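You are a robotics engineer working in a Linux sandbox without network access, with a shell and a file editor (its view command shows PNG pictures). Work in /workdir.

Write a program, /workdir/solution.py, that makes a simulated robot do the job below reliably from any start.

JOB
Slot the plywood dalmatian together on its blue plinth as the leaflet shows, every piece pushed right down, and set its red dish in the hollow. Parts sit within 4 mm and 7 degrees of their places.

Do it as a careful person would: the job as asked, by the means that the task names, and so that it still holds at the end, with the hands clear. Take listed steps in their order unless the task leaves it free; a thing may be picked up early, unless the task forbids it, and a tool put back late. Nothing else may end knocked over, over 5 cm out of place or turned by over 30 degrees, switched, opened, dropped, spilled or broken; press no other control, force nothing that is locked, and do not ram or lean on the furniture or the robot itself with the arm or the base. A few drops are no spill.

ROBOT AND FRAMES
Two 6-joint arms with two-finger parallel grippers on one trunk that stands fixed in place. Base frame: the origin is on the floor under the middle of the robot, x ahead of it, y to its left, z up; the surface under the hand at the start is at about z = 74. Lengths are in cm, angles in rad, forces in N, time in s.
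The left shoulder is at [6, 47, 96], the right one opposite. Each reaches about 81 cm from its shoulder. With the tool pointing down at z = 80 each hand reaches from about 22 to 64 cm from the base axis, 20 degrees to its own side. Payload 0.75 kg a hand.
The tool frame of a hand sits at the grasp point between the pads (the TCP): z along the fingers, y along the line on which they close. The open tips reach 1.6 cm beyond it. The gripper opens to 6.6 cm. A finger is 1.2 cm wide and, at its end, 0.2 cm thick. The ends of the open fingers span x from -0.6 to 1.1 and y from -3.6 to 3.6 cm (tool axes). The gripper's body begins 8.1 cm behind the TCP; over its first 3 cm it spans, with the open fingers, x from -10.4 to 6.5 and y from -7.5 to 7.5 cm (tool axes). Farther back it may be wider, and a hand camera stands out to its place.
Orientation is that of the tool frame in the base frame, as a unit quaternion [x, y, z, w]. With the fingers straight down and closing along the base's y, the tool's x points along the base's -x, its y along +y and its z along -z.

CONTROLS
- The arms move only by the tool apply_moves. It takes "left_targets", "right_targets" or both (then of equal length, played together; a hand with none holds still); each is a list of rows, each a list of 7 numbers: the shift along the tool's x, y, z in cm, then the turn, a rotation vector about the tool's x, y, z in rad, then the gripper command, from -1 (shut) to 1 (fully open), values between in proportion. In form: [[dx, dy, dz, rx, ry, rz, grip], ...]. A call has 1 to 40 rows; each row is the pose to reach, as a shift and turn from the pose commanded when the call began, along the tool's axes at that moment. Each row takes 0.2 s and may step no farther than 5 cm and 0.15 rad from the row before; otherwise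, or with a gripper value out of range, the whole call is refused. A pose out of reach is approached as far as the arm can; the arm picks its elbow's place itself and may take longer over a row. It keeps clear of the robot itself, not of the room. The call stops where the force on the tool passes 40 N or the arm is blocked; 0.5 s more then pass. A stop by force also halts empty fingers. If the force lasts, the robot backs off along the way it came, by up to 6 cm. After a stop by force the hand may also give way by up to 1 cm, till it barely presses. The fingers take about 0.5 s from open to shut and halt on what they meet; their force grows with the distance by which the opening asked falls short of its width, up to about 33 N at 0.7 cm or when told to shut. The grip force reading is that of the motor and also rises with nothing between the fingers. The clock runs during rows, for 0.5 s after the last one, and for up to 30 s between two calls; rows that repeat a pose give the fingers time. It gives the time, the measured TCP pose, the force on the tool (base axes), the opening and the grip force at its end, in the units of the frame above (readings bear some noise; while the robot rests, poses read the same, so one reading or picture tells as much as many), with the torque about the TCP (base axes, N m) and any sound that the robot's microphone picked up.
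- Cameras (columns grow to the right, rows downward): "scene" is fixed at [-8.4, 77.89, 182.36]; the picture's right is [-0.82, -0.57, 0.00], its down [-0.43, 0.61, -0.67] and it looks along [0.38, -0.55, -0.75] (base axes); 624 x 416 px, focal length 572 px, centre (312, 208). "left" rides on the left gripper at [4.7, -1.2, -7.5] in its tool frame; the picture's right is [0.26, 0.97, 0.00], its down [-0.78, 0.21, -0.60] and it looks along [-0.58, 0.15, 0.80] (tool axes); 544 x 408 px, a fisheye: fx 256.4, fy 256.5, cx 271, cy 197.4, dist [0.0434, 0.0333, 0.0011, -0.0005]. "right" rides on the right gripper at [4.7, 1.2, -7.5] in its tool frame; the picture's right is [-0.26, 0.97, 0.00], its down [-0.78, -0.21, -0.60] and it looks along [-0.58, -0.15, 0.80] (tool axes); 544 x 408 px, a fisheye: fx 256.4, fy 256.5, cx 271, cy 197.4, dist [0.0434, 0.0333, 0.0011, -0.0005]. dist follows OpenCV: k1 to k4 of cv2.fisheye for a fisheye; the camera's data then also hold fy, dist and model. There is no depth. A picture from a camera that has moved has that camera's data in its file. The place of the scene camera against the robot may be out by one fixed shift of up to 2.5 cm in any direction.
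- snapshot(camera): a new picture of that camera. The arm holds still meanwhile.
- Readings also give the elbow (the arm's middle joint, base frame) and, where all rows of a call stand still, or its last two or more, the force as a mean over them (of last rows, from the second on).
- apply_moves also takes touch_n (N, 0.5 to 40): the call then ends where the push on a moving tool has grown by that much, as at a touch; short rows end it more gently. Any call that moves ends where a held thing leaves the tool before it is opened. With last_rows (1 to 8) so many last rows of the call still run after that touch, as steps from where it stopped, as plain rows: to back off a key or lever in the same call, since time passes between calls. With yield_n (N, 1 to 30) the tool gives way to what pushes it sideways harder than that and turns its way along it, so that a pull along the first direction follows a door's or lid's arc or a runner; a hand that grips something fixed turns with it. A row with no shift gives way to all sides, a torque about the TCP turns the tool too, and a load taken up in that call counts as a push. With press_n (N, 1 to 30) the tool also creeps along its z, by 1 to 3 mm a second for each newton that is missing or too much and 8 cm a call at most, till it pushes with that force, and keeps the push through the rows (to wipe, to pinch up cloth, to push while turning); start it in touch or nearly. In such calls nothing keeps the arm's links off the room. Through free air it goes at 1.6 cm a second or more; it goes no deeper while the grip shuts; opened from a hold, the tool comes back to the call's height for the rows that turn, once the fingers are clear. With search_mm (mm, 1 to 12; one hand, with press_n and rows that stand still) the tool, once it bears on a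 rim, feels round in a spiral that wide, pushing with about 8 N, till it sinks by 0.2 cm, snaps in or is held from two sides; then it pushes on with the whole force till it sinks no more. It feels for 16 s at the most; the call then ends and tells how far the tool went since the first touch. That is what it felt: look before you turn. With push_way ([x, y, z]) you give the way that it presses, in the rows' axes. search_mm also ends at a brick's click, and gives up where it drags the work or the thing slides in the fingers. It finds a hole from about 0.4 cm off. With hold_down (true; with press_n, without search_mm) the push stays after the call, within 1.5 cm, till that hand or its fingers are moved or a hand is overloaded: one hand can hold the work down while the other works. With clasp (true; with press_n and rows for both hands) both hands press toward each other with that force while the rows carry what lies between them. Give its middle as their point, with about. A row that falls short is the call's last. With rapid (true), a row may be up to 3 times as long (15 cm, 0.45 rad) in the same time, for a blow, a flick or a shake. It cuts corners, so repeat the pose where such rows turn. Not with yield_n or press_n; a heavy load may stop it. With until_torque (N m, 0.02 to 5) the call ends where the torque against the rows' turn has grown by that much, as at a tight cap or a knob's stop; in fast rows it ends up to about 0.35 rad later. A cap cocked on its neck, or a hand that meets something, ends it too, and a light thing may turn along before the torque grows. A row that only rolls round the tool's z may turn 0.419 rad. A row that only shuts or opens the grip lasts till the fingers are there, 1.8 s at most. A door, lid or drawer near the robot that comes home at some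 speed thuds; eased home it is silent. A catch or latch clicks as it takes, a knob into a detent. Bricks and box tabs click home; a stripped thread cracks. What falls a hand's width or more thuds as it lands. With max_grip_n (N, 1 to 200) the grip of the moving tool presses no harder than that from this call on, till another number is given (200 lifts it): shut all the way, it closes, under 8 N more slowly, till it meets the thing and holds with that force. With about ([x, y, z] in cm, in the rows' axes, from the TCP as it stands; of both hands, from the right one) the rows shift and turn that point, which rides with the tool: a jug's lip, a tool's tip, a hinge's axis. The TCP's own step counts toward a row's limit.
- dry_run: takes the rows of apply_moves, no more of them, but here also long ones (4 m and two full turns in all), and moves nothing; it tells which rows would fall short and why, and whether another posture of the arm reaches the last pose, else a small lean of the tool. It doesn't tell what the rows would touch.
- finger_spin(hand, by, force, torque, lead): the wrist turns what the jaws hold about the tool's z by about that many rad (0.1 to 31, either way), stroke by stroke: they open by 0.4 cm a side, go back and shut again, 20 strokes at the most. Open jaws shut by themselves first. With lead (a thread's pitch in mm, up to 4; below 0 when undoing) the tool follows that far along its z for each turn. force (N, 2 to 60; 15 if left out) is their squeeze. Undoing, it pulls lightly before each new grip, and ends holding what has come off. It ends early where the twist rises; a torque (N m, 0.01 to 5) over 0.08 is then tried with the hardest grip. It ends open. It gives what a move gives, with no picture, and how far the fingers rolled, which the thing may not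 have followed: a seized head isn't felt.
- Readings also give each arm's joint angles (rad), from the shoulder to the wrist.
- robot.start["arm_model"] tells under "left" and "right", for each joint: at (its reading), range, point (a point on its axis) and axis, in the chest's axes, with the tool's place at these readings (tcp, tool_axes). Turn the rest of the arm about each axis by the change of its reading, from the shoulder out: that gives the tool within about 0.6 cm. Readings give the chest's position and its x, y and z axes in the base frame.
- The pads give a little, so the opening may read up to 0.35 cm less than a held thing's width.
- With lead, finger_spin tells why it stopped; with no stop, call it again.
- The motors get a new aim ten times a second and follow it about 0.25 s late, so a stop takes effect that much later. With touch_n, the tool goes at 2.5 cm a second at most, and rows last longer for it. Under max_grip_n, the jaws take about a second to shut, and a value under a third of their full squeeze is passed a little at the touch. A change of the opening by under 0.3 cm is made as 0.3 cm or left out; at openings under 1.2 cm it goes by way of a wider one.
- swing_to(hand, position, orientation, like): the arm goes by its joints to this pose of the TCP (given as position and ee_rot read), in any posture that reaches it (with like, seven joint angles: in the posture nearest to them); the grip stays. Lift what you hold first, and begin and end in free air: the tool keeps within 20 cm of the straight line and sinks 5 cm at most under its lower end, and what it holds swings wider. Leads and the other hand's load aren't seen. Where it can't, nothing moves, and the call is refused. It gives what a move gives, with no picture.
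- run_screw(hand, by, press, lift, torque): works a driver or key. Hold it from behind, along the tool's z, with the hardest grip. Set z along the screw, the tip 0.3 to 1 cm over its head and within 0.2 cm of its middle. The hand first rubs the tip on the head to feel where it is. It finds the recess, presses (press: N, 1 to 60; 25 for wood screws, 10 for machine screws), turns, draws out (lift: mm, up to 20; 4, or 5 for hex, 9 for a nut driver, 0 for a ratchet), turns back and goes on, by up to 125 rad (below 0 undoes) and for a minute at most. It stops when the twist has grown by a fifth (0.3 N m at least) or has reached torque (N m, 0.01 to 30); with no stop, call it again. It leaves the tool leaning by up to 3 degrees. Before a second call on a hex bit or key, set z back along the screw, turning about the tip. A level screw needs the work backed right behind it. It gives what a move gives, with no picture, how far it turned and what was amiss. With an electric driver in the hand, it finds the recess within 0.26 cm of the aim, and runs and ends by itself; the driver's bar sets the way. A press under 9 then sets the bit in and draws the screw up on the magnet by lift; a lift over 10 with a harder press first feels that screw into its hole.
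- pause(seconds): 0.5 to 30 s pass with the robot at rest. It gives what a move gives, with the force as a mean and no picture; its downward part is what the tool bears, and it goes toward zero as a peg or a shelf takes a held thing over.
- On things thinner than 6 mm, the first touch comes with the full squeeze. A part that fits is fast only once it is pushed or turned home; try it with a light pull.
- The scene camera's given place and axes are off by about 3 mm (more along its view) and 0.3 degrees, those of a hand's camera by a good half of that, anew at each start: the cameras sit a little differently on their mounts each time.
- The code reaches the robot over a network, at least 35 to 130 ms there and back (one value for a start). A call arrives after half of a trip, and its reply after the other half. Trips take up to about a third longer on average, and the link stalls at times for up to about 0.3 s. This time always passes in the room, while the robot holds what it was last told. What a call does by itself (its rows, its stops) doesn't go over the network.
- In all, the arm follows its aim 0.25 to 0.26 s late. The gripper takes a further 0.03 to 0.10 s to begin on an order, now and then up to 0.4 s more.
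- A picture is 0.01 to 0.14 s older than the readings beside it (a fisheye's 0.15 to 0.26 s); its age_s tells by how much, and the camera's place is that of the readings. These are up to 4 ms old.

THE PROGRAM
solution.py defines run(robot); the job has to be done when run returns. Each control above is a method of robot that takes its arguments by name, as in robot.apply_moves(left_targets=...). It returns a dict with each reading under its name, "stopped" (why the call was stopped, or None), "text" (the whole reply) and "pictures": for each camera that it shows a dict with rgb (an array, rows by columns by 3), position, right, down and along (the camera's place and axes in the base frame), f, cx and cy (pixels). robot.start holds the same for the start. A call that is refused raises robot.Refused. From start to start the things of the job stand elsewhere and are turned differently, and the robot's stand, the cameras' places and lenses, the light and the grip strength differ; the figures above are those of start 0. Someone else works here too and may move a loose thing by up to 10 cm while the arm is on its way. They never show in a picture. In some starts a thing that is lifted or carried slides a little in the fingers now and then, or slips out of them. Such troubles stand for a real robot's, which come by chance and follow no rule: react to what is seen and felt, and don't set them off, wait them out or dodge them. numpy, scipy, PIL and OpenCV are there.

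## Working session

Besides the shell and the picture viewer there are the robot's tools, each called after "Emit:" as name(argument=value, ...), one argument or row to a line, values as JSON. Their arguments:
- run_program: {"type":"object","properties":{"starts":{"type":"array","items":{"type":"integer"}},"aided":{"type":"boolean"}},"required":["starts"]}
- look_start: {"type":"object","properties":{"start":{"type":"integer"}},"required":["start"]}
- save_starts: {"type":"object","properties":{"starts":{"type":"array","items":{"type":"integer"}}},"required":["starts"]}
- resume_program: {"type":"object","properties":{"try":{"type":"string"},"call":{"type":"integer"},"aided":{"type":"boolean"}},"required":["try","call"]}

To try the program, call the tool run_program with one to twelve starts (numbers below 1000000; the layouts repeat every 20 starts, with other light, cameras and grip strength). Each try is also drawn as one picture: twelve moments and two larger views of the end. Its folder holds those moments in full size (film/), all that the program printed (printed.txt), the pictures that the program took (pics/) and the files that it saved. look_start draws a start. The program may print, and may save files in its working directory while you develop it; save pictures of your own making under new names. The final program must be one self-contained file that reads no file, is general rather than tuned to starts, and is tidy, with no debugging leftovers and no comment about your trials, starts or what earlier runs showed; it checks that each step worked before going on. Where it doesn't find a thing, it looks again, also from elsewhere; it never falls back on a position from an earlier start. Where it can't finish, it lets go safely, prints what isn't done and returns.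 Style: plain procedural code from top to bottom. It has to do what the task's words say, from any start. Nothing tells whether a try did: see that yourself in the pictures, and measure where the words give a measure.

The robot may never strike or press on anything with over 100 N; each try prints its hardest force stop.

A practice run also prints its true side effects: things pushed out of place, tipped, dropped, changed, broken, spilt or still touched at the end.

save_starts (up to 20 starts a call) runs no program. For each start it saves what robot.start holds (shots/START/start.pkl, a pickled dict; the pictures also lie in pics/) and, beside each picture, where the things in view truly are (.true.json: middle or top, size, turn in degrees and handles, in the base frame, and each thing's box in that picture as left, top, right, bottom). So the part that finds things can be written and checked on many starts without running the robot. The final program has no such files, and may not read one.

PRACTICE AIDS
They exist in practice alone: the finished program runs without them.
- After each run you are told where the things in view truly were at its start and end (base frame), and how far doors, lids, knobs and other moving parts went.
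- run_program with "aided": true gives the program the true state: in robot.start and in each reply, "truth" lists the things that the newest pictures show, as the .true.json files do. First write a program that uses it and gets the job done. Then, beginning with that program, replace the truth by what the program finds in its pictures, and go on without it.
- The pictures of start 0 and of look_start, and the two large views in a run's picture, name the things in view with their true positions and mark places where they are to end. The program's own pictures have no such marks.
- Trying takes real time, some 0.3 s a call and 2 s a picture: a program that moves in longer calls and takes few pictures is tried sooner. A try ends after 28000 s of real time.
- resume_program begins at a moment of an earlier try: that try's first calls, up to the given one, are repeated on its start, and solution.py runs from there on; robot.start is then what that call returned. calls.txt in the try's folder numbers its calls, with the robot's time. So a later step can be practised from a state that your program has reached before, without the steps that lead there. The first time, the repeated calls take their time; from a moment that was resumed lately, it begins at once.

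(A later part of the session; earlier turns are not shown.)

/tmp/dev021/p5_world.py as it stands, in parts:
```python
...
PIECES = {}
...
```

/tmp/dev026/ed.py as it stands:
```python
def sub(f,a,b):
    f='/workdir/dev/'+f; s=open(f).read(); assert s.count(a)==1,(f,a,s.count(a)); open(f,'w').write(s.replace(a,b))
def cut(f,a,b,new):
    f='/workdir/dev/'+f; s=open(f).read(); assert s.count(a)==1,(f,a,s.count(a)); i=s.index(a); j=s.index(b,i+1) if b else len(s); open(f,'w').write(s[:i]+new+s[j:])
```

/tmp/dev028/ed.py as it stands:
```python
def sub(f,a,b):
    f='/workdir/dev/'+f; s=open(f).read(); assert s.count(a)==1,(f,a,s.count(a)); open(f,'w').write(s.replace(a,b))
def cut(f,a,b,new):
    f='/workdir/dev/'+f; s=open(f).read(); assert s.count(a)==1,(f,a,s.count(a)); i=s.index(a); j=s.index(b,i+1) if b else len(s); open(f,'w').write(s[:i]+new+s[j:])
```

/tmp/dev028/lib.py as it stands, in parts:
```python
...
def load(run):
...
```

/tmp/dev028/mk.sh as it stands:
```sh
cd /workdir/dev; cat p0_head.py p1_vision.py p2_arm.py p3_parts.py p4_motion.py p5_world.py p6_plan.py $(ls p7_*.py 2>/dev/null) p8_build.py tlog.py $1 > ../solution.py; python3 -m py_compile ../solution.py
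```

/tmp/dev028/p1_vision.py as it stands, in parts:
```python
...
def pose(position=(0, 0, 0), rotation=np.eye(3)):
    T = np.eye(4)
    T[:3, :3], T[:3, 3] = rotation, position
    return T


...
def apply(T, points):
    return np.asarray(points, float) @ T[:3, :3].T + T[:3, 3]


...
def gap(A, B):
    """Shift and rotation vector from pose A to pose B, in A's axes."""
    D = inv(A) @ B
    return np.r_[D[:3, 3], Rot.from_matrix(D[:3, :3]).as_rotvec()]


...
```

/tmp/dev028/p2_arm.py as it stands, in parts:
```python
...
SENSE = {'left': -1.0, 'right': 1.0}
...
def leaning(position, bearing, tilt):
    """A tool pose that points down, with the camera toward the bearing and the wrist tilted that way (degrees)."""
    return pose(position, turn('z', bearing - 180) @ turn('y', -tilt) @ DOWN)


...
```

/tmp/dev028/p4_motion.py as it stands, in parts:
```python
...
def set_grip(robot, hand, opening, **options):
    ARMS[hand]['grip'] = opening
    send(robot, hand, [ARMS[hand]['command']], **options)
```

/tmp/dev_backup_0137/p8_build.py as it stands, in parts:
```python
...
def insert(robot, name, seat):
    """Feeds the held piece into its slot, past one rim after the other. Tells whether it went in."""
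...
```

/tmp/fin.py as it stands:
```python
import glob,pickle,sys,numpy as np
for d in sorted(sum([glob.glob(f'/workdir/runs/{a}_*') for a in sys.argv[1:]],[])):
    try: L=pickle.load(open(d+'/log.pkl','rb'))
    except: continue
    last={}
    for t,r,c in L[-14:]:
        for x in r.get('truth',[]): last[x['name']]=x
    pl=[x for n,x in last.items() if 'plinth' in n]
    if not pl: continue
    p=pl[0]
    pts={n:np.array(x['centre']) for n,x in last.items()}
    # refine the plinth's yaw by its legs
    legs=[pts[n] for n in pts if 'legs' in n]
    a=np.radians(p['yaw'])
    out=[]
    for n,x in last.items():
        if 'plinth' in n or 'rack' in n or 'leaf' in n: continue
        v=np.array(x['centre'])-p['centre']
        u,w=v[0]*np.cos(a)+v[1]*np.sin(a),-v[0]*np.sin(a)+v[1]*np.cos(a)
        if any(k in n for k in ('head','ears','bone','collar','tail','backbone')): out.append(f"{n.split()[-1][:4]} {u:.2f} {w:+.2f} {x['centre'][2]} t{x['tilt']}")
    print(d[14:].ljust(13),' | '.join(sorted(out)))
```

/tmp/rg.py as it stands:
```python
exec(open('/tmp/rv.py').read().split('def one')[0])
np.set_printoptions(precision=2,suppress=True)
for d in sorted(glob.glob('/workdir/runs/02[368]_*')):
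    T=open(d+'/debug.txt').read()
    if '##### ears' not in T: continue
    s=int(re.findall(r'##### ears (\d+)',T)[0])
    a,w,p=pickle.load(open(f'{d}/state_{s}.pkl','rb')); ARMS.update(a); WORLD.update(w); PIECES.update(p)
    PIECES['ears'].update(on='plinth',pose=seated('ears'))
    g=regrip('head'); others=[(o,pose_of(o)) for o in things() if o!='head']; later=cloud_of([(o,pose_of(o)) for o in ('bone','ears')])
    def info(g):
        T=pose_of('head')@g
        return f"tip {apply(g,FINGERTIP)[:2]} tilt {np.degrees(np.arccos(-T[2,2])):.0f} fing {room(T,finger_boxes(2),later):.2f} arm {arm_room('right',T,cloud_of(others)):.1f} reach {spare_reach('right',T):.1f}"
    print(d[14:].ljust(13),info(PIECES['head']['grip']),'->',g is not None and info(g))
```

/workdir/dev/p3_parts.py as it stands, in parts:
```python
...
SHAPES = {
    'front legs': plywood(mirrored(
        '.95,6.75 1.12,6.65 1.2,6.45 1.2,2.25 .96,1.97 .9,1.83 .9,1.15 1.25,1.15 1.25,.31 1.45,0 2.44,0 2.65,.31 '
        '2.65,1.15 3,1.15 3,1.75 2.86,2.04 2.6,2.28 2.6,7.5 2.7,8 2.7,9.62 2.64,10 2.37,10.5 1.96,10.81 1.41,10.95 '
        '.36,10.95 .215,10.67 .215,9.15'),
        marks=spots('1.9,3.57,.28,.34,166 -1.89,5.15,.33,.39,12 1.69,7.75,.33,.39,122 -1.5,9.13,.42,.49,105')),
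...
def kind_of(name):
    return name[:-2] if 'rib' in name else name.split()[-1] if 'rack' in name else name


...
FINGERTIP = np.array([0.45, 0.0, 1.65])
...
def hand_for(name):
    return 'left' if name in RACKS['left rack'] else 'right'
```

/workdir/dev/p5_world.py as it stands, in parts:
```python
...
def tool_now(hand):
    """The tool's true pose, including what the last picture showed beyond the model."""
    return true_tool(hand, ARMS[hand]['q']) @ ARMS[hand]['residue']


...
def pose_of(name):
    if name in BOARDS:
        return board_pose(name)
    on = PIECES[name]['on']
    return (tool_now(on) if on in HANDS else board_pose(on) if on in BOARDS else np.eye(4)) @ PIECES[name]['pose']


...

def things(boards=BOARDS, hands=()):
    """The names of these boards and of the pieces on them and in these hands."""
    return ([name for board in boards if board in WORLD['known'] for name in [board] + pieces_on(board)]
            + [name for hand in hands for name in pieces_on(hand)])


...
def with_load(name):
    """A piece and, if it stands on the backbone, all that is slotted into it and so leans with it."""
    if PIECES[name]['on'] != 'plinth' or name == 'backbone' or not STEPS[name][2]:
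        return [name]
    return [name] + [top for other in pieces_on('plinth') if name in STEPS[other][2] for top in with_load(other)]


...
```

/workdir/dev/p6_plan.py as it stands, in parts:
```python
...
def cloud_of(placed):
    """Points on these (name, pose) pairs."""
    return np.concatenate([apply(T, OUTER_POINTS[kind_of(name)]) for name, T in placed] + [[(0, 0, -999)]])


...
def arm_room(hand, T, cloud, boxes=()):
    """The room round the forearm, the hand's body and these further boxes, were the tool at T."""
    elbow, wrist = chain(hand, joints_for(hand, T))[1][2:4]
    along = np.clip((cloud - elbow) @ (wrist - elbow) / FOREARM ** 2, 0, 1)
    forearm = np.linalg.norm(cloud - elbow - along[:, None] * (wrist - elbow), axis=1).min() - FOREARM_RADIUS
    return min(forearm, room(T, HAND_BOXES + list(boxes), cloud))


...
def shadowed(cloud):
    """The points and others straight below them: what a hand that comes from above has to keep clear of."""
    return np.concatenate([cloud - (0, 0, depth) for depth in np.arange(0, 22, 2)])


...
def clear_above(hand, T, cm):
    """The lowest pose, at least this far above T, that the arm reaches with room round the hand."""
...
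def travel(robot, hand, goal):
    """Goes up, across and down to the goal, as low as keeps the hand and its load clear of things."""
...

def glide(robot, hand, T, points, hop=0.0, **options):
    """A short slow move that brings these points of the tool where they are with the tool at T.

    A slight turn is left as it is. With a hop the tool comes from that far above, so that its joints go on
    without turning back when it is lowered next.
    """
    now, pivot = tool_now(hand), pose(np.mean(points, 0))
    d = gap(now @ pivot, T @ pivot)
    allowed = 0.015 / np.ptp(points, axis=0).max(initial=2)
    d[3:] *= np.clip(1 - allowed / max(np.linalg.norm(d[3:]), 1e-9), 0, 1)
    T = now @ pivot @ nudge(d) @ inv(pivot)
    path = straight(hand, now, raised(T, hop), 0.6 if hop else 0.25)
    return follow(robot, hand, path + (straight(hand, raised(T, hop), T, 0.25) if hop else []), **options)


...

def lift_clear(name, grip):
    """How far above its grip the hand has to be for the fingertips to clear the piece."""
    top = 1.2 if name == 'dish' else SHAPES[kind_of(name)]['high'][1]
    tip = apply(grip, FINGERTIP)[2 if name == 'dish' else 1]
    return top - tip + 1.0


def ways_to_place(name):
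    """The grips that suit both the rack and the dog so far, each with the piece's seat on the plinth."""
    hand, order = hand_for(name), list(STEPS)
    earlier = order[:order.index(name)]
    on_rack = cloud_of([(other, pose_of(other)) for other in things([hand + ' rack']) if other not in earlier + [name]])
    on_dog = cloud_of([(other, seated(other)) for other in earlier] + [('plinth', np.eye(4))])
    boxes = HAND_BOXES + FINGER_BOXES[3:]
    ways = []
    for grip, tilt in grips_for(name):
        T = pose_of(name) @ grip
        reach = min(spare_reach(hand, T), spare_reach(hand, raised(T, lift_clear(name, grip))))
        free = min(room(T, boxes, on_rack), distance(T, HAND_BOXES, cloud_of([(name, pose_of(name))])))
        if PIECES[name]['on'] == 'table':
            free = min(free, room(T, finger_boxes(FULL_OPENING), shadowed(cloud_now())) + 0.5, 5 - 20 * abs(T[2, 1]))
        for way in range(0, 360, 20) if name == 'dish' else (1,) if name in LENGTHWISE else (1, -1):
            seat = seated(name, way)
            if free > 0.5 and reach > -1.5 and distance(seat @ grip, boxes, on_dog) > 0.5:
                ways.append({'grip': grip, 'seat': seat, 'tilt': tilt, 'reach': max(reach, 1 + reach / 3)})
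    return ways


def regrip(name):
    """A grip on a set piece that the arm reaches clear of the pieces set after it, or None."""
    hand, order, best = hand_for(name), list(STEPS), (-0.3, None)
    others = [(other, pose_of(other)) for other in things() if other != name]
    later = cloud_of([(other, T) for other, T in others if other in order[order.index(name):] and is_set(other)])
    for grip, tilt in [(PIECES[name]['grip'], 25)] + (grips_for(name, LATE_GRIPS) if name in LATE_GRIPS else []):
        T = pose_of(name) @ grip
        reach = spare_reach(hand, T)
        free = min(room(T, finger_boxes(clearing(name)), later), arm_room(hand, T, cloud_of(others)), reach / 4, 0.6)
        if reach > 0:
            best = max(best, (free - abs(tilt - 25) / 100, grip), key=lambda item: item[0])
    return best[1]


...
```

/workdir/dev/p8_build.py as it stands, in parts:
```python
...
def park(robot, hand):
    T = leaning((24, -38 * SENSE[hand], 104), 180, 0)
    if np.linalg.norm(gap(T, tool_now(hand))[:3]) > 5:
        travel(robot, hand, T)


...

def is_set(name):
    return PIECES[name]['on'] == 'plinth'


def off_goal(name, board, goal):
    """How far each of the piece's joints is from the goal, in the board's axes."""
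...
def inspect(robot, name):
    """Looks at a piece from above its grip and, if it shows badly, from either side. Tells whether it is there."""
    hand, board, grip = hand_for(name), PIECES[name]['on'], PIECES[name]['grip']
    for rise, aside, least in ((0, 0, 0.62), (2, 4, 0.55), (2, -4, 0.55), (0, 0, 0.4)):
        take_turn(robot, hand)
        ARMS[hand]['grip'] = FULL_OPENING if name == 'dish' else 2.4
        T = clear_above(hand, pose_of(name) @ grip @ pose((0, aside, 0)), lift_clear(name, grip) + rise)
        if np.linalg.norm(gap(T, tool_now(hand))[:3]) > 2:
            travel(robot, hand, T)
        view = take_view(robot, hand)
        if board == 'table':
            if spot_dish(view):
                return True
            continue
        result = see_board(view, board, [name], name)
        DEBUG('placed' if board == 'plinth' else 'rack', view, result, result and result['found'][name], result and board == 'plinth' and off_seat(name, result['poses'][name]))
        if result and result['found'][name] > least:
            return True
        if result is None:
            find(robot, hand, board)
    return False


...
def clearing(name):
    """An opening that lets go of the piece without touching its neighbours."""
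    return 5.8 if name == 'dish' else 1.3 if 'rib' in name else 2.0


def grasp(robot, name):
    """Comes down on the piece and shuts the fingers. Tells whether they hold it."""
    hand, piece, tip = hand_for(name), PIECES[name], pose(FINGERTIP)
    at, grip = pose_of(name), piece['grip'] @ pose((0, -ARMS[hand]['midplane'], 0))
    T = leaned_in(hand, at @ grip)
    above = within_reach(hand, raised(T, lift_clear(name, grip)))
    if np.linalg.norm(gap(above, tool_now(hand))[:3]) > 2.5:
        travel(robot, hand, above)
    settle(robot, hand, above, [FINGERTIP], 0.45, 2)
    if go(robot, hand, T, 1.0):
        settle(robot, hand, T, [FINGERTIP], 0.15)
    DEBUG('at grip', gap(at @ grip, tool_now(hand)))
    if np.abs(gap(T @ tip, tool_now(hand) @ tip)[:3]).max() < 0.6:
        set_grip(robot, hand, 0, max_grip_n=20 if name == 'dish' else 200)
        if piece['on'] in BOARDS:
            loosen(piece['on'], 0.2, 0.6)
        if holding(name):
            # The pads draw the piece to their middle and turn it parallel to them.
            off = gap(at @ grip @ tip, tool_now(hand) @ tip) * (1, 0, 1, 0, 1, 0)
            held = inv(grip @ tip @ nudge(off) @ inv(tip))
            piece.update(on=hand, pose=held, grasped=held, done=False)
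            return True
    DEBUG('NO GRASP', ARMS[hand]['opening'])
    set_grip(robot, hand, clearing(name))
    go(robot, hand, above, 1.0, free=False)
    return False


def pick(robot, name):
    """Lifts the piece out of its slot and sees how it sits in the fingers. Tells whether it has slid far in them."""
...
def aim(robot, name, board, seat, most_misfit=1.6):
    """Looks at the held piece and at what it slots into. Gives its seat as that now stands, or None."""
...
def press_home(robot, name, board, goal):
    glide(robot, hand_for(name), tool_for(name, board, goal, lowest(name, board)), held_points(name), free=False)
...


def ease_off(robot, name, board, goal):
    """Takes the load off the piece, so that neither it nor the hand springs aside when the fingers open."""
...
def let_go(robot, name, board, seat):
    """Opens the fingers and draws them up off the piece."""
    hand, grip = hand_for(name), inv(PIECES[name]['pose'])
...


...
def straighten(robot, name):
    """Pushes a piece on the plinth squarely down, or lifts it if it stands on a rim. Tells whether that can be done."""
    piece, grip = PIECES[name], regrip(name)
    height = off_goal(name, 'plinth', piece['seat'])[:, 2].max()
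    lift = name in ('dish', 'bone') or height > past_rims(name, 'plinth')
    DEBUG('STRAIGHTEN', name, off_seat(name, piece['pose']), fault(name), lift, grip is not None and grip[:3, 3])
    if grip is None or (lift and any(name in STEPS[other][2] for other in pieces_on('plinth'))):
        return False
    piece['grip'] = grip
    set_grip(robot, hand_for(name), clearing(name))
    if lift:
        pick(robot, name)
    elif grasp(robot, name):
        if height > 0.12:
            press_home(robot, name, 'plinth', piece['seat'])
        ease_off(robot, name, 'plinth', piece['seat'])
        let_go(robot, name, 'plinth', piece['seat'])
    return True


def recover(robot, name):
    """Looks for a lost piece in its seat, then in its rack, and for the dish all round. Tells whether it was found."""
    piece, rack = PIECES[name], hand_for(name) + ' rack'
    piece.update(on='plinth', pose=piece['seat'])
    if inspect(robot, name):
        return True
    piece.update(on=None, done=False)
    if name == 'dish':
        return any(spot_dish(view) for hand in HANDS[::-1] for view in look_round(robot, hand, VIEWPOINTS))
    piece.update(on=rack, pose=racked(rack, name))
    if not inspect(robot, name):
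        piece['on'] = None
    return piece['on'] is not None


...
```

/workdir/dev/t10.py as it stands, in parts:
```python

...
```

```bash
cd /workdir; cat > /tmp/e4.py <<'EOF'
import sys; sys.path.insert(0,'/workdir/dev')
from ed import *
cut('p6_plan.py','''def lift_clear(name, grip):''','''def ways_to_place(''','''def set_later(name):
    """Points on the pieces that stand on the plinth and come after this one in the leaflet."""
    return cloud_of([(other, pose_of(other)) for other in list(STEPS)[list(STEPS).index(name) + 1:] if is_set(other)])


def lift_clear(name, grip):
    """How far above its grip the hand has to be for the fingertips to clear the piece and those set later beside it."""
    top = 1.2 if name == 'dish' else SHAPES[kind_of(name)]['high'][1]
    tip = apply(grip, FINGERTIP)[2 if name == 'dish' else 1]
    later = set_later(name) - apply(pose_of(name) @ grip, FINGERTIP)
    return later[np.hypot(*later[:, :2].T) < 5, 2].max(initial=top - tip - 1.5) + 2.5


''')
cut('p6_plan.py','''    hand, order, best = hand_for(name), list(STEPS), (-0.3, None)''','''    for grip, tilt in [(PIECES''','''    hand, later, best = hand_for(name), set_later(name), (-0.3, None)
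    others = cloud_of([(other, pose_of(other)) for other in things() if other != name])
''')
sub('p6_plan.py','''arm_room(hand, T, cloud_of(others)), reach / 4''','''arm_room(hand, T, others), reach / 4''')
sub('p8_build.py','''def is_set(name):
    return PIECES[name]['on'] == 'plinth'


''','')
sub('p5_world.py','''def things(boards''','''def is_set(name):
    return PIECES[name]['on'] == 'plinth'


def things(boards''')
sub('p5_world.py','''    if PIECES[name]['on'] != 'plinth' or name == 'backbone' or not STEPS[name][2]:''','''    if not is_set(name) or name == 'backbone' or not STEPS[name][2]:''')
sub('p6_plan.py','''def glide(robot''','''def approach(robot, hand, T, near):
    """Travels to a pose unless the tool is already near it."""
    if np.linalg.norm(gap(T, tool_now(hand)) * (1, 1, 1, 8, 8, 8)) > near:
        travel(robot, hand, T)


def glide(robot''')
sub('p8_build.py','''    T = leaning((24, -38 * SENSE[hand], 104), 180, 0)
    if np.linalg.norm(gap(T, tool_now(hand))[:3]) > 5:
        travel(robot, hand, T)
''','''    approach(robot, hand, leaning((24, -38 * SENSE[hand], 104), 180, 0), 5)
''')
sub('p8_build.py','''        T = clear_above(hand, pose_of(name) @ grip @ pose((0, aside, 0)), lift_clear(name, grip) + rise)
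        if np.linalg.norm(gap(T, tool_now(hand))[:3]) > 2:
            travel(robot, hand, T)
''','''        T = clear_above(hand, pose_of(name) @ grip @ pose((0, aside, 0)), lift_clear(name, grip) + rise)
        approach(robot, hand, T, 2.2)
''')
sub('p8_build.py','''    if np.linalg.norm(gap(above, tool_now(hand))[:3]) > 2.5:
        travel(robot, hand, above)
''','''    approach(robot, hand, above, 2.7)
''')
sub('p8_build.py','''        let_go(robot, name, 'plinth', piece['seat'])
    return True
''','''        let_go(robot, name, 'plinth', piece['seat'])
        for other in next(with_load(base) for base in STEPS if name in with_load(base)):
            PIECES[other]['pose'] = PIECES[other]['seat']
    return True
''')
EOF
python3 /tmp/e4.py; sh dev/mk.sh t10.py; grep -n "lift_clear" dev/p*.py
```

```text
dev/p6_plan.py:208:def lift_clear(name, grip):
dev/p6_plan.py:226:        reach = min(spare_reach(hand, T), spare_reach(hand, raised(T, lift_clear(name, grip))))
dev/p8_build.py:187:        T = clear_above(hand, pose_of(name) @ grip @ pose((0, aside, 0)), lift_clear(name, grip) + rise)
dev/p8_build.py:278:    above = within_reach(hand, raised(T, lift_clear(name, grip)))
dev/p8_build.py:465:    go(robot, hand, raised(tool_now(hand), lift_clear(name, grip) + 1), 0.7, free=False)
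```

```bash
cd /workdir; python3 - <<'EOF'
import sys; sys.path.insert(0,'/workdir/dev')
from ed import *
sub('p6_plan.py','''    hand, later, best = hand_for(name), set_later(name), (-0.3, None)
    others = cloud_of([(other, pose_of(other)) for other in things() if other != name])
''','''    hand, later, best = hand_for(name), shadowed(set_later(name)), (-0.3, None)
    others = np.r_[later, cloud_of([(other, pose_of(other)) for other in things() if other != name])]
''')
EOF
python3 /tmp/rg.py | cut -c1-14,65-140 | head -40; sh dev/mk.sh t10.py
```

```text
023_start0     -> tip [2.9 4.4] tilt 25 fing 0.62 arm 7.8 reach 7.2
023_start1    7 -> tip [2.9 4.4] tilt 25 fing 0.68 arm 7.9 reach 4.0
023_start10   3 -> tip [2.9 4.4] tilt 20 fing 0.48 arm 7.7 reach 2.3
023_start2    3 -> tip [2.9 4.4] tilt 25 fing 0.65 arm 7.9 reach 3.5
023_start3    8 -> tip [2.9 4.4] tilt 25 fing 0.64 arm 7.9 reach 4.3
023_start4    7 -> tip [2.9 4.4] tilt 25 fing 0.65 arm 7.9 reach 3.8
023_start6     -> tip [2.9 4.4] tilt 25 fing 0.63 arm 7.9 reach 6.8
023_start7    1 -> tip [2.9 4.4] tilt 25 fing 0.63 arm 7.9 reach 3.8
023_start8    5 -> tip [0.2 4.2] tilt 25 fing 0.32 arm 6.0 reach 23.4
023_start9    2 -> tip [2.9 4.4] tilt 25 fing 0.68 arm 7.9 reach 4.5
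026_start11   -> tip [2.9 4.4] tilt 35 fing 0.82 arm 8.3 reach 2.9
026_start12    -> tip [2.9 4.4] tilt 25 fing 0.61 arm 7.9 reach 8.3
026_start13   3 -> tip [2.9 4.4] tilt 25 fing 0.59 arm 7.8 reach 5.1
026_start14   3 -> tip [2.9 4.4] tilt 25 fing 0.68 arm 7.9 reach 3.2
026_start15    -> tip [2.9 4.4] tilt 20 fing 0.42 arm 7.7 reach 1.7
026_start16   0 -> tip [2.9 4.4] tilt 25 fing 0.60 arm 7.8 reach 1.9
026_start17   2 -> tip [0.2 4.2] tilt 25 fing 0.36 arm 6.0 reach 13.0
026_start18   7 -> tip [2.9 4.4] tilt 25 fing 0.69 arm 7.9 reach 4.2
026_start19    -> tip [2.9 4.4] tilt 20 fing 0.39 arm 7.6 reach 1.9
026_start20   5 -> tip [2.9 4.4] tilt 25 fing 0.55 arm 7.9 reach 2.0
026_start29   2 -> tip [2.9 4.4] tilt 25 fing 0.64 arm 7.9 reach 4.8
026_start5    6 -> tip [2.9 4.4] tilt 25 fing 0.66 arm 7.9 reach 4.2
028_start100  0 -> tip [0.2 4.2] tilt 25 fing 0.35 arm 6.0 reach 14.9
028_start101  9 -> tip [2.9 4.4] tilt 25 fing 0.67 arm 7.9 reach 3.4
028_start102  0 -> tip [2.9 4.4] tilt 25 fing 0.63 arm 7.9 reach 2.9
028_start103  1 -> tip [2.9 4.4] tilt 25 fing 0.62 arm 7.9 reach 2.8
028_start104  6 -> tip [2.9 4.4] tilt 25 fing 0.72 arm 7.9 reach 2.5
028_start106  1 -> tip [0.2 4.2] tilt 25 fing 0.36 arm 6.0 reach 14.0
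028_start108  4 -> tip [0.2 4.2] tilt 25 fing 0.31 arm 6.0 reach 22.4
028_start109  0 -> tip [2.9 4.4] tilt 25 fing 0.60 arm 7.8 reach 5.0
028_start110  6 -> tip [2.9 4.4] tilt 20 fing 0.45 arm 7.7 reach 2.1
028_start112   -> tip [2.9 4.4] tilt 25 fing 0.60 arm 7.8 reach 7.7
```

Emit:
resume_program(
  try="026_start29",
  call=512,
  aided=true,
)

```text
start 29: the program ran to its end; ended at 1041 s after 40 calls; force stops 0; side effects: none; picture: runs/032_start29/film.png
truly, at the start (base frame, cm): blue dog plinth middle [35.9, 9.0, 75.4], turned -79.0 degrees; hind legs middle [46.8, 48.7, 80.7], turned -90.0 degrees; front legs middle [46.8, 40.5, 80.7], turned -90.0 degrees; rump middle [46.8, 33.3, 77.9], turned -90.0 degrees; large rib middle [39.3, 48.6, 78.2], turned -90.0 degrees; small rib middle [39.3, 40.7, 77.4], turned -90.0 degrees; large rib middle [39.3, 33.4, 78.2], turned -90.0 degrees; black ears middle [31.8, 48.7, 77.3], turned -90.0 degrees; large rib middle [31.8, 40.4, 78.2], turned -90.0 degrees; small rib middle [31.8, 33.3, 77.4], turned -90.0 degrees; backbone middle [49.2, -22.4, 78.4], turned -96.0 degrees; dog head middle [42.4, -15.5, 78.5], turned -96.0 degrees; dog tail middle [41.5, -23.8, 78.5], turned -96.0 degrees; red collar middle [40.9, -30.0, 77.7], turned -96.0 degrees; plywood bone middle [34.9, -14.7, 76.7], turned -96.0 degrees; toy dog dish middle [34.7, -26.0, 76.4], turned -96.0 degrees
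truly, at the end (base frame, cm): blue dog plinth middle [33.2, -0.8, 75.4], turned -5.0 degrees; hind legs middle [39.9, -1.3, 81.1], turned -94.0 degrees; front legs middle [26.8, -0.3, 81.1], turned -95.0 degrees; rump middle [42.1, -1.4, 85.3], turned 86.0 degrees; large rib middle [29.0, -0.5, 84.8], turned 86.0 degrees; small rib middle [35.5, -0.9, 85.2], turned -94.0 degrees; large rib middle [31.2, -0.6, 84.8], turned 86.0 degrees; black ears middle [24.0, -0.3, 94.2], turned -94.0 degrees; large rib middle [33.4, -0.8, 84.8], turned 86.0 degrees; small rib middle [37.8, -1.1, 85.2], turned -94.0 degrees; backbone middle [32.8, -0.8, 86.0], turned -4.0 degrees; dog head middle [22.5, -0.2, 92.5], turned -4.0 degrees; dog tail middle [42.6, -1.5, 89.1], turned -5.0 degrees; red collar middle [24.4, -0.2, 89.2], turned -94.0 degrees; plywood bone middle [20.2, -0.1, 93.5], turned -94.0 degrees; toy dog dish middle [21.7, -3.2, 77.4], turned -113.0 degrees
```

```bash
cd /workdir; for d in runs/032*; do echo $d; grep -v "^review" $d/debug.txt | cut -c1-150 | head -40; done; python3 /tmp/fin.py 032
```

```text
runs/032_start29
##### review 0
  AMISS head #2 0.97 [ 0.07  0.01  0.17  2.69  1.21 -0.45]
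  AMISS head #4 0.88 [ 0.07  0.01  0.15  2.71  0.98 -0.53]
  AMISS head #7 0.96 [ 0.07  0.    0.13  2.05  1.12 -0.43]
##### head 9
  AMISS head #11 0.88 [ 0.15  0.    0.23  2.87  0.31 -1.65]
   refit bone 0.44 1 0.81 [ 0.29  0.09  0.03 -0.31 -0.2   0.3 ]
  AMISS bone #11 0.81 [ 0.37  0.   -0.11 -1.63 -1.52 -0.53]
placed #11 [772/917] 0.88 [ 0.15 -0.28  0.23  2.87  0.31 -1.65]
STRAIGHTEN head [ 0.15  0.    0.23  2.87  0.31 -1.65] 1.26 False [3.19 6.09 0.  ]
at grip [ 0.09  0.03  0.04  0.06  0.16 -0.05]
relaxed [[-0.04 -0.03  0.12]] [-5.9, -9.2, -2.5]
##### head 18
placed #19 [276/309] 0.82 [-0.04  0.02  0.15  1.64  0.16 -0.16]
STRAIGHTEN head [-0.04  0.02  0.15  1.64  0.16 -0.16] 0.77 False [3.19 6.09 0.  ]
at grip [ 0.1   0.06  0.21 -0.22 -0.38  0.09]
relaxed [[-0.02 -0.13  0.06]] [-3.2, -6.0, -0.7]
##### head 28
placed #29 [287/317] 0.92 [ 0.    0.08  0.11  0.16  0.18 -0.57]
##### review 29
DONE []
032_start29   back -0.40 -0.03 86.0 t0 | bone -13.01 -0.44 93.5 t1 | coll -8.82 -0.17 89.2 t3 | ears -9.21 -0.30 94.2 t1 | head -10.71 -0.33 92.5 t1 | tail 9.43 +0.12 89.1 t0
```

```bash
cd /workdir; cat > /tmp/ln2.py <<'EOF'
import pickle,sys,numpy as np
L=pickle.load(open(f'/workdir/runs/{sys.argv[1]}/log.pkl','rb')); last={}
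for i,(t,r,c) in enumerate(L):
    for x in r.get('truth',[]): last[x['name'].split()[-1] if 'legs' not in x['name'] else x['name']]=x
    if not int(sys.argv[2])<=i<=int(sys.argv[3]) or t.startswith('snap'): continue
    p=np.array(last['plinth']['centre']); d=np.subtract(last['hind legs']['centre'],last['front legs']['centre']); a=np.arctan2(d[1],d[0])
    out=[]
    for n in ('backbone','collar','head','bone','ears'):
        x=last[n]; v=np.array(x['centre'])-p
        out.append(f"{n[:4]} {v[0]*np.cos(a)+v[1]*np.sin(a):.2f} {-v[0]*np.sin(a)+v[1]*np.cos(a):+.2f} {x['centre'][2]} t{x['tilt']} y{x['yaw']}")
    print(i,' | '.join(out),r['right_position'],r['right_gripper_width'])
print(last['collar'])
EOF
python3 /tmp/ln2.py 032_start29 10 29
```

```text
10 back -0.40 -0.03 86.0 t0 y-4.0 | coll -8.82 -0.07 89.2 t3 y-94.0 | head -10.71 -0.32 92.5 t3 y-4.0 | bone -12.91 -0.38 93.5 t3 y-95.0 | ears -9.10 -0.39 94.2 t3 y-94.0 [23.68, -0.1, 100.36] 2.41
12 back -0.40 -0.03 86.0 t0 y-4.0 | coll -8.82 -0.07 89.2 t3 y-94.0 | head -10.71 -0.32 92.5 t3 y-4.0 | bone -12.91 -0.38 93.5 t3 y-95.0 | ears -9.10 -0.39 94.2 t3 y-94.0 [23.64, -0.14, 100.29] 2.02
13 back -0.40 -0.03 86.0 t0 y-4.0 | coll -8.82 -0.07 89.2 t3 y-94.0 | head -10.71 -0.32 92.5 t3 y-4.0 | bone -12.91 -0.38 93.5 t3 y-95.0 | ears -9.10 -0.39 94.2 t3 y-94.0 [26.05, -0.54, 99.91] 2.02
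14 back -0.40 -0.03 86.0 t0 y-4.0 | coll -8.82 -0.07 89.2 t3 y-94.0 | head -10.71 -0.32 92.5 t3 y-4.0 | bone -12.91 -0.38 93.5 t3 y-95.0 | ears -9.10 -0.39 94.2 t3 y-94.0 [25.93, -0.64, 94.61] 2.02
15 back -0.50 -0.04 86.0 t1 y-4.0 | coll -8.91 -0.18 89.1 t4 y-94.0 | head -10.70 -0.42 92.5 t3 y-4.0 | bone -13.00 -0.49 93.5 t4 y-95.0 | ears -9.19 -0.50 94.2 t3 y-95.0 [25.89, -0.61, 94.5] 0.31
16 back -0.51 +0.06 86.0 t0 y-4.0 | coll -9.02 -0.08 89.2 t3 y-94.0 | head -10.92 -0.13 92.6 t1 y-5.0 | bone -13.23 -0.10 93.6 t1 y-95.0 | ears -9.52 -0.12 94.3 t1 y-95.0 [25.63, -0.19, 94.66] 0.31
17 back -0.40 -0.03 86.0 t0 y-4.0 | coll -8.82 -0.07 89.2 t4 y-94.0 | head -10.81 -0.32 92.5 t2 y-4.0 | bone -13.01 -0.39 93.5 t2 y-95.0 | ears -9.20 -0.40 94.2 t2 y-95.0 [25.58, -0.26, 94.69] 2.02
18 back -0.40 -0.03 86.0 t0 y-4.0 | coll -8.82 -0.07 89.2 t4 y-94.0 | head -10.81 -0.32 92.5 t2 y-4.0 | bone -13.01 -0.39 93.5 t2 y-95.0 | ears -9.20 -0.40 94.2 t2 y-95.0 [25.55, -0.24, 101.2] 2.02
20 back -0.40 -0.03 86.0 t0 y-4.0 | coll -8.82 -0.07 89.2 t4 y-94.0 | head -10.81 -0.32 92.5 t2 y-4.0 | bone -13.01 -0.39 93.5 t2 y-95.0 | ears -9.20 -0.40 94.2 t2 y-95.0 [25.54, -0.22, 101.21] 2.02
21 back -0.40 -0.03 86.0 t0 y-4.0 | coll -8.82 -0.07 89.2 t4 y-94.0 | head -10.81 -0.32 92.5 t2 y-4.0 | bone -13.01 -0.39 93.5 t2 y-95.0 | ears -9.20 -0.40 94.2 t2 y-95.0 [25.4, -0.25, 95.0] 2.02
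22 back -0.40 -0.03 86.0 t0 y-4.0 | coll -8.82 -0.07 89.2 t4 y-94.0 | head -10.81 -0.32 92.5 t2 y-4.0 | bone -13.01 -0.39 93.5 t2 y-95.0 | ears -9.20 -0.40 94.2 t2 y-95.0 [25.54, -0.51, 94.68] 2.02
23 back -0.40 -0.03 86.0 t1 y-4.0 | coll -8.81 -0.17 89.1 t5 y-94.0 | head -10.70 -0.41 92.5 t3 y-4.0 | bone -13.01 -0.38 93.5 t3 y-94.0 | ears -9.19 -0.50 94.2 t2 y-94.0 [25.58, -0.55, 94.65] 0.31
24 back -0.50 -0.04 86.0 t0 y-4.0 | coll -8.82 -0.07 89.2 t4 y-94.0 | head -10.71 -0.32 92.5 t1 y-4.0 | bone -13.02 -0.29 93.5 t1 y-94.0 | ears -9.20 -0.30 94.2 t1 y-94.0 [25.6, -0.36, 94.7] 0.31
25 back -0.40 -0.03 86.0 t0 y-4.0 | coll -8.82 -0.07 89.2 t3 y-94.0 | head -10.71 -0.32 92.5 t1 y-4.0 | bone -13.02 -0.29 93.5 t1 y-94.0 | ears -9.20 -0.30 94.2 t1 y-94.0 [25.6, -0.35, 94.7] 0.31
26 back -0.40 -0.03 86.0 t0 y-4.0 | coll -8.82 -0.07 89.2 t3 y-94.0 | head -10.71 -0.32 92.5 t1 y-4.0 | bone -13.02 -0.29 93.5 t1 y-94.0 | ears -9.20 -0.30 94.2 t1 y-94.0 [25.6, -0.34, 94.7] 0.31
27 back -0.40 -0.03 86.0 t0 y-4.0 | coll -8.82 -0.07 89.2 t3 y-94.0 | head -10.71 -0.22 92.5 t1 y-4.0 | bone -13.02 -0.29 93.5 t1 y-94.0 | ears -9.21 -0.20 94.2 t1 y-94.0 [25.56, -0.37, 94.72] 2.02
28 back -0.40 -0.03 86.0 t0 y-4.0 | coll -8.82 -0.07 89.2 t3 y-94.0 | head -10.71 -0.22 92.5 t1 y-4.0 | bone -13.02 -0.29 93.5 t1 y-94.0 | ears -9.21 -0.20 94.2 t1 y-94.0 [25.42, -0.48, 101.23] 2.02
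{'name': 'red collar', 'centre': [24.4, -0.2, 89.2], 'size': [4.6, 0.4, 5.1], 'yaw': -94.0, 'tilt': 3, 'foot_top_z': [86.5, 91.8]}
```

```bash
cd /workdir; python3 - <<'EOF'
import sys; sys.path.insert(0,'/workdir/dev')
from ed import *
cut('p8_build.py','''    piece['grip'] = grip
''','''def recover(''','''    piece['grip'], seat = grip, piece['seat']
    aside = (apply(piece['pose'] @ grip, FINGERTIP) - apply(seat @ grip, FINGERTIP))[1]
    set_grip(robot, hand_for(name), clearing(name))
    if lift:
        pick(robot, name)
    elif grasp(robot, name):
        if height > 0.12:
            press_home(robot, name, 'plinth', seat)
        aim(robot, name, 'plinth', seat)
        # What leans springs back a little, so it is taken a little past upright.
        ease_off(robot, name, 'plinth', pose((0, -0.4 * aside, 0)) @ seat)
        let_go(robot, name, 'plinth', seat)
        for other in next(with_load(base) for base in STEPS if name in with_load(base)):
            PIECES[other]['pose'] = PIECES[other]['seat']
    return True


''')
EOF
sh dev/mk.sh t10.py; sed -i "s/r\['right_position'\],r\['right_gripper_width'\]/r['right_gripper_width'],r['left_gripper_width']/" /tmp/ln2.py
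```

```text
(no output)
```

Emit:
resume_program(
  try="026_start29",
  call=512,
  aided=true,
)

```text
start 29: the program ran to its end; ended at 1029 s after 32 calls; force stops 0; side effects: none; picture: runs/033_start29/film.png
truly, at the start (base frame, cm): blue dog plinth middle [35.9, 9.0, 75.4], turned -79.0 degrees; hind legs middle [46.8, 48.7, 80.7], turned -90.0 degrees; front legs middle [46.8, 40.5, 80.7], turned -90.0 degrees; rump middle [46.8, 33.3, 77.9], turned -90.0 degrees; large rib middle [39.3, 48.6, 78.2], turned -90.0 degrees; small rib middle [39.3, 40.7, 77.4], turned -90.0 degrees; large rib middle [39.3, 33.4, 78.2], turned -90.0 degrees; black ears middle [31.8, 48.7, 77.3], turned -90.0 degrees; large rib middle [31.8, 40.4, 78.2], turned -90.0 degrees; small rib middle [31.8, 33.3, 77.4], turned -90.0 degrees; backbone middle [49.2, -22.4, 78.4], turned -96.0 degrees; dog head middle [42.4, -15.5, 78.5], turned -96.0 degrees; dog tail middle [41.5, -23.8, 78.5], turned -96.0 degrees; red collar middle [40.9, -30.0, 77.7], turned -96.0 degrees; plywood bone middle [34.9, -14.7, 76.7], turned -96.0 degrees; toy dog dish middle [34.7, -26.0, 76.4], turned -96.0 degrees
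truly, at the end (base frame, cm): blue dog plinth middle [33.2, -0.8, 75.4], turned -5.0 degrees; hind legs middle [39.9, -1.3, 81.1], turned -94.0 degrees; front legs middle [26.8, -0.3, 81.1], turned -95.0 degrees; rump middle [42.1, -1.4, 85.3], turned 86.0 degrees; large rib middle [29.0, -0.5, 84.8], turned 86.0 degrees; small rib middle [35.5, -0.9, 85.2], turned -94.0 degrees; large rib middle [31.2, -0.6, 84.8], turned 86.0 degrees; black ears middle [24.0, 0.0, 94.2], turned -94.0 degrees; large rib middle [33.4, -0.8, 84.8], turned 86.0 degrees; small rib middle [37.8, -1.1, 85.2], turned -94.0 degrees; backbone middle [32.8, -0.7, 86.0], turned -4.0 degrees; dog head middle [22.4, 0.1, 92.5], turned -4.0 degrees; dog tail middle [42.6, -1.5, 89.1], turned -5.0 degrees; red collar middle [24.4, -0.1, 89.2], turned -94.0 degrees; plywood bone middle [20.1, 0.3, 93.5], turned -93.0 degrees; toy dog dish middle [21.7, -3.2, 77.4], turned -113.0 degrees
```

Emit:
resume_program(
  try="026_start19",
  call=639,
  aided=true,
)

```text
start 19: the program ran to its end; ended at 1482 s after 65 calls; force stops 0; side effects: none; picture: runs/034_start19/film.png
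truly, at the start (base frame, cm): blue dog plinth middle [43.6, 10.0, 75.4], turned -62.0 degrees; hind legs middle [56.8, 48.7, 80.7], turned -90.0 degrees; front legs middle [56.8, 40.5, 80.7], turned -90.0 degrees; rump middle [56.8, 33.3, 77.9], turned -90.0 degrees; large rib middle [49.3, 48.6, 78.2], turned -90.0 degrees; small rib middle [49.3, 40.7, 77.4], turned -90.0 degrees; large rib middle [49.3, 33.4, 78.2], turned -90.0 degrees; black ears middle [41.8, 48.7, 77.3], turned -90.0 degrees; large rib middle [41.8, 40.4, 78.2], turned -90.0 degrees; small rib middle [41.8, 33.3, 77.4], turned -90.0 degrees; backbone middle [57.7, -20.3, 78.4], turned -89.0 degrees; dog head middle [50.1, -14.2, 78.5], turned -89.0 degrees; dog tail middle [50.2, -22.6, 78.5], turned -89.0 degrees; red collar middle [50.4, -28.9, 77.7], turned -89.0 degrees; plywood bone middle [42.6, -14.4, 76.7], turned -89.0 degrees; toy dog dish middle [43.7, -25.6, 76.4], turned -89.0 degrees
truly, at the end (base frame, cm): blue dog plinth middle [40.4, -1.6, 75.3], turned 9.0 degrees; hind legs middle [47.1, -0.5, 81.1], turned 99.0 degrees; front legs middle [34.1, -2.6, 81.0], turned -81.0 degrees; rump middle [49.2, -0.1, 85.3], turned -81.0 degrees; large rib middle [36.2, -2.2, 84.7], turned 99.0 degrees; small rib middle [42.7, -1.2, 85.1], turned 99.0 degrees; large rib middle [38.4, -1.9, 84.7], turned 99.0 degrees; black ears middle [31.3, -2.9, 94.1], turned 100.0 degrees; large rib middle [40.6, -1.5, 84.7], turned 99.0 degrees; small rib middle [44.9, -0.8, 85.1], turned 99.0 degrees; backbone middle [40.0, -1.6, 85.9], turned 9.0 degrees; dog head middle [29.8, -3.2, 92.3], turned 10.0 degrees; dog tail middle [49.7, -0.1, 89.1], turned 9.0 degrees; red collar middle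 [31.7, -2.9, 89.0], turned -81.0 degrees; plywood bone middle [27.6, -3.6, 93.3], turned -80.0 degrees; toy dog dish middle [30.0, -6.6, 77.2], turned 38.0 degrees
```

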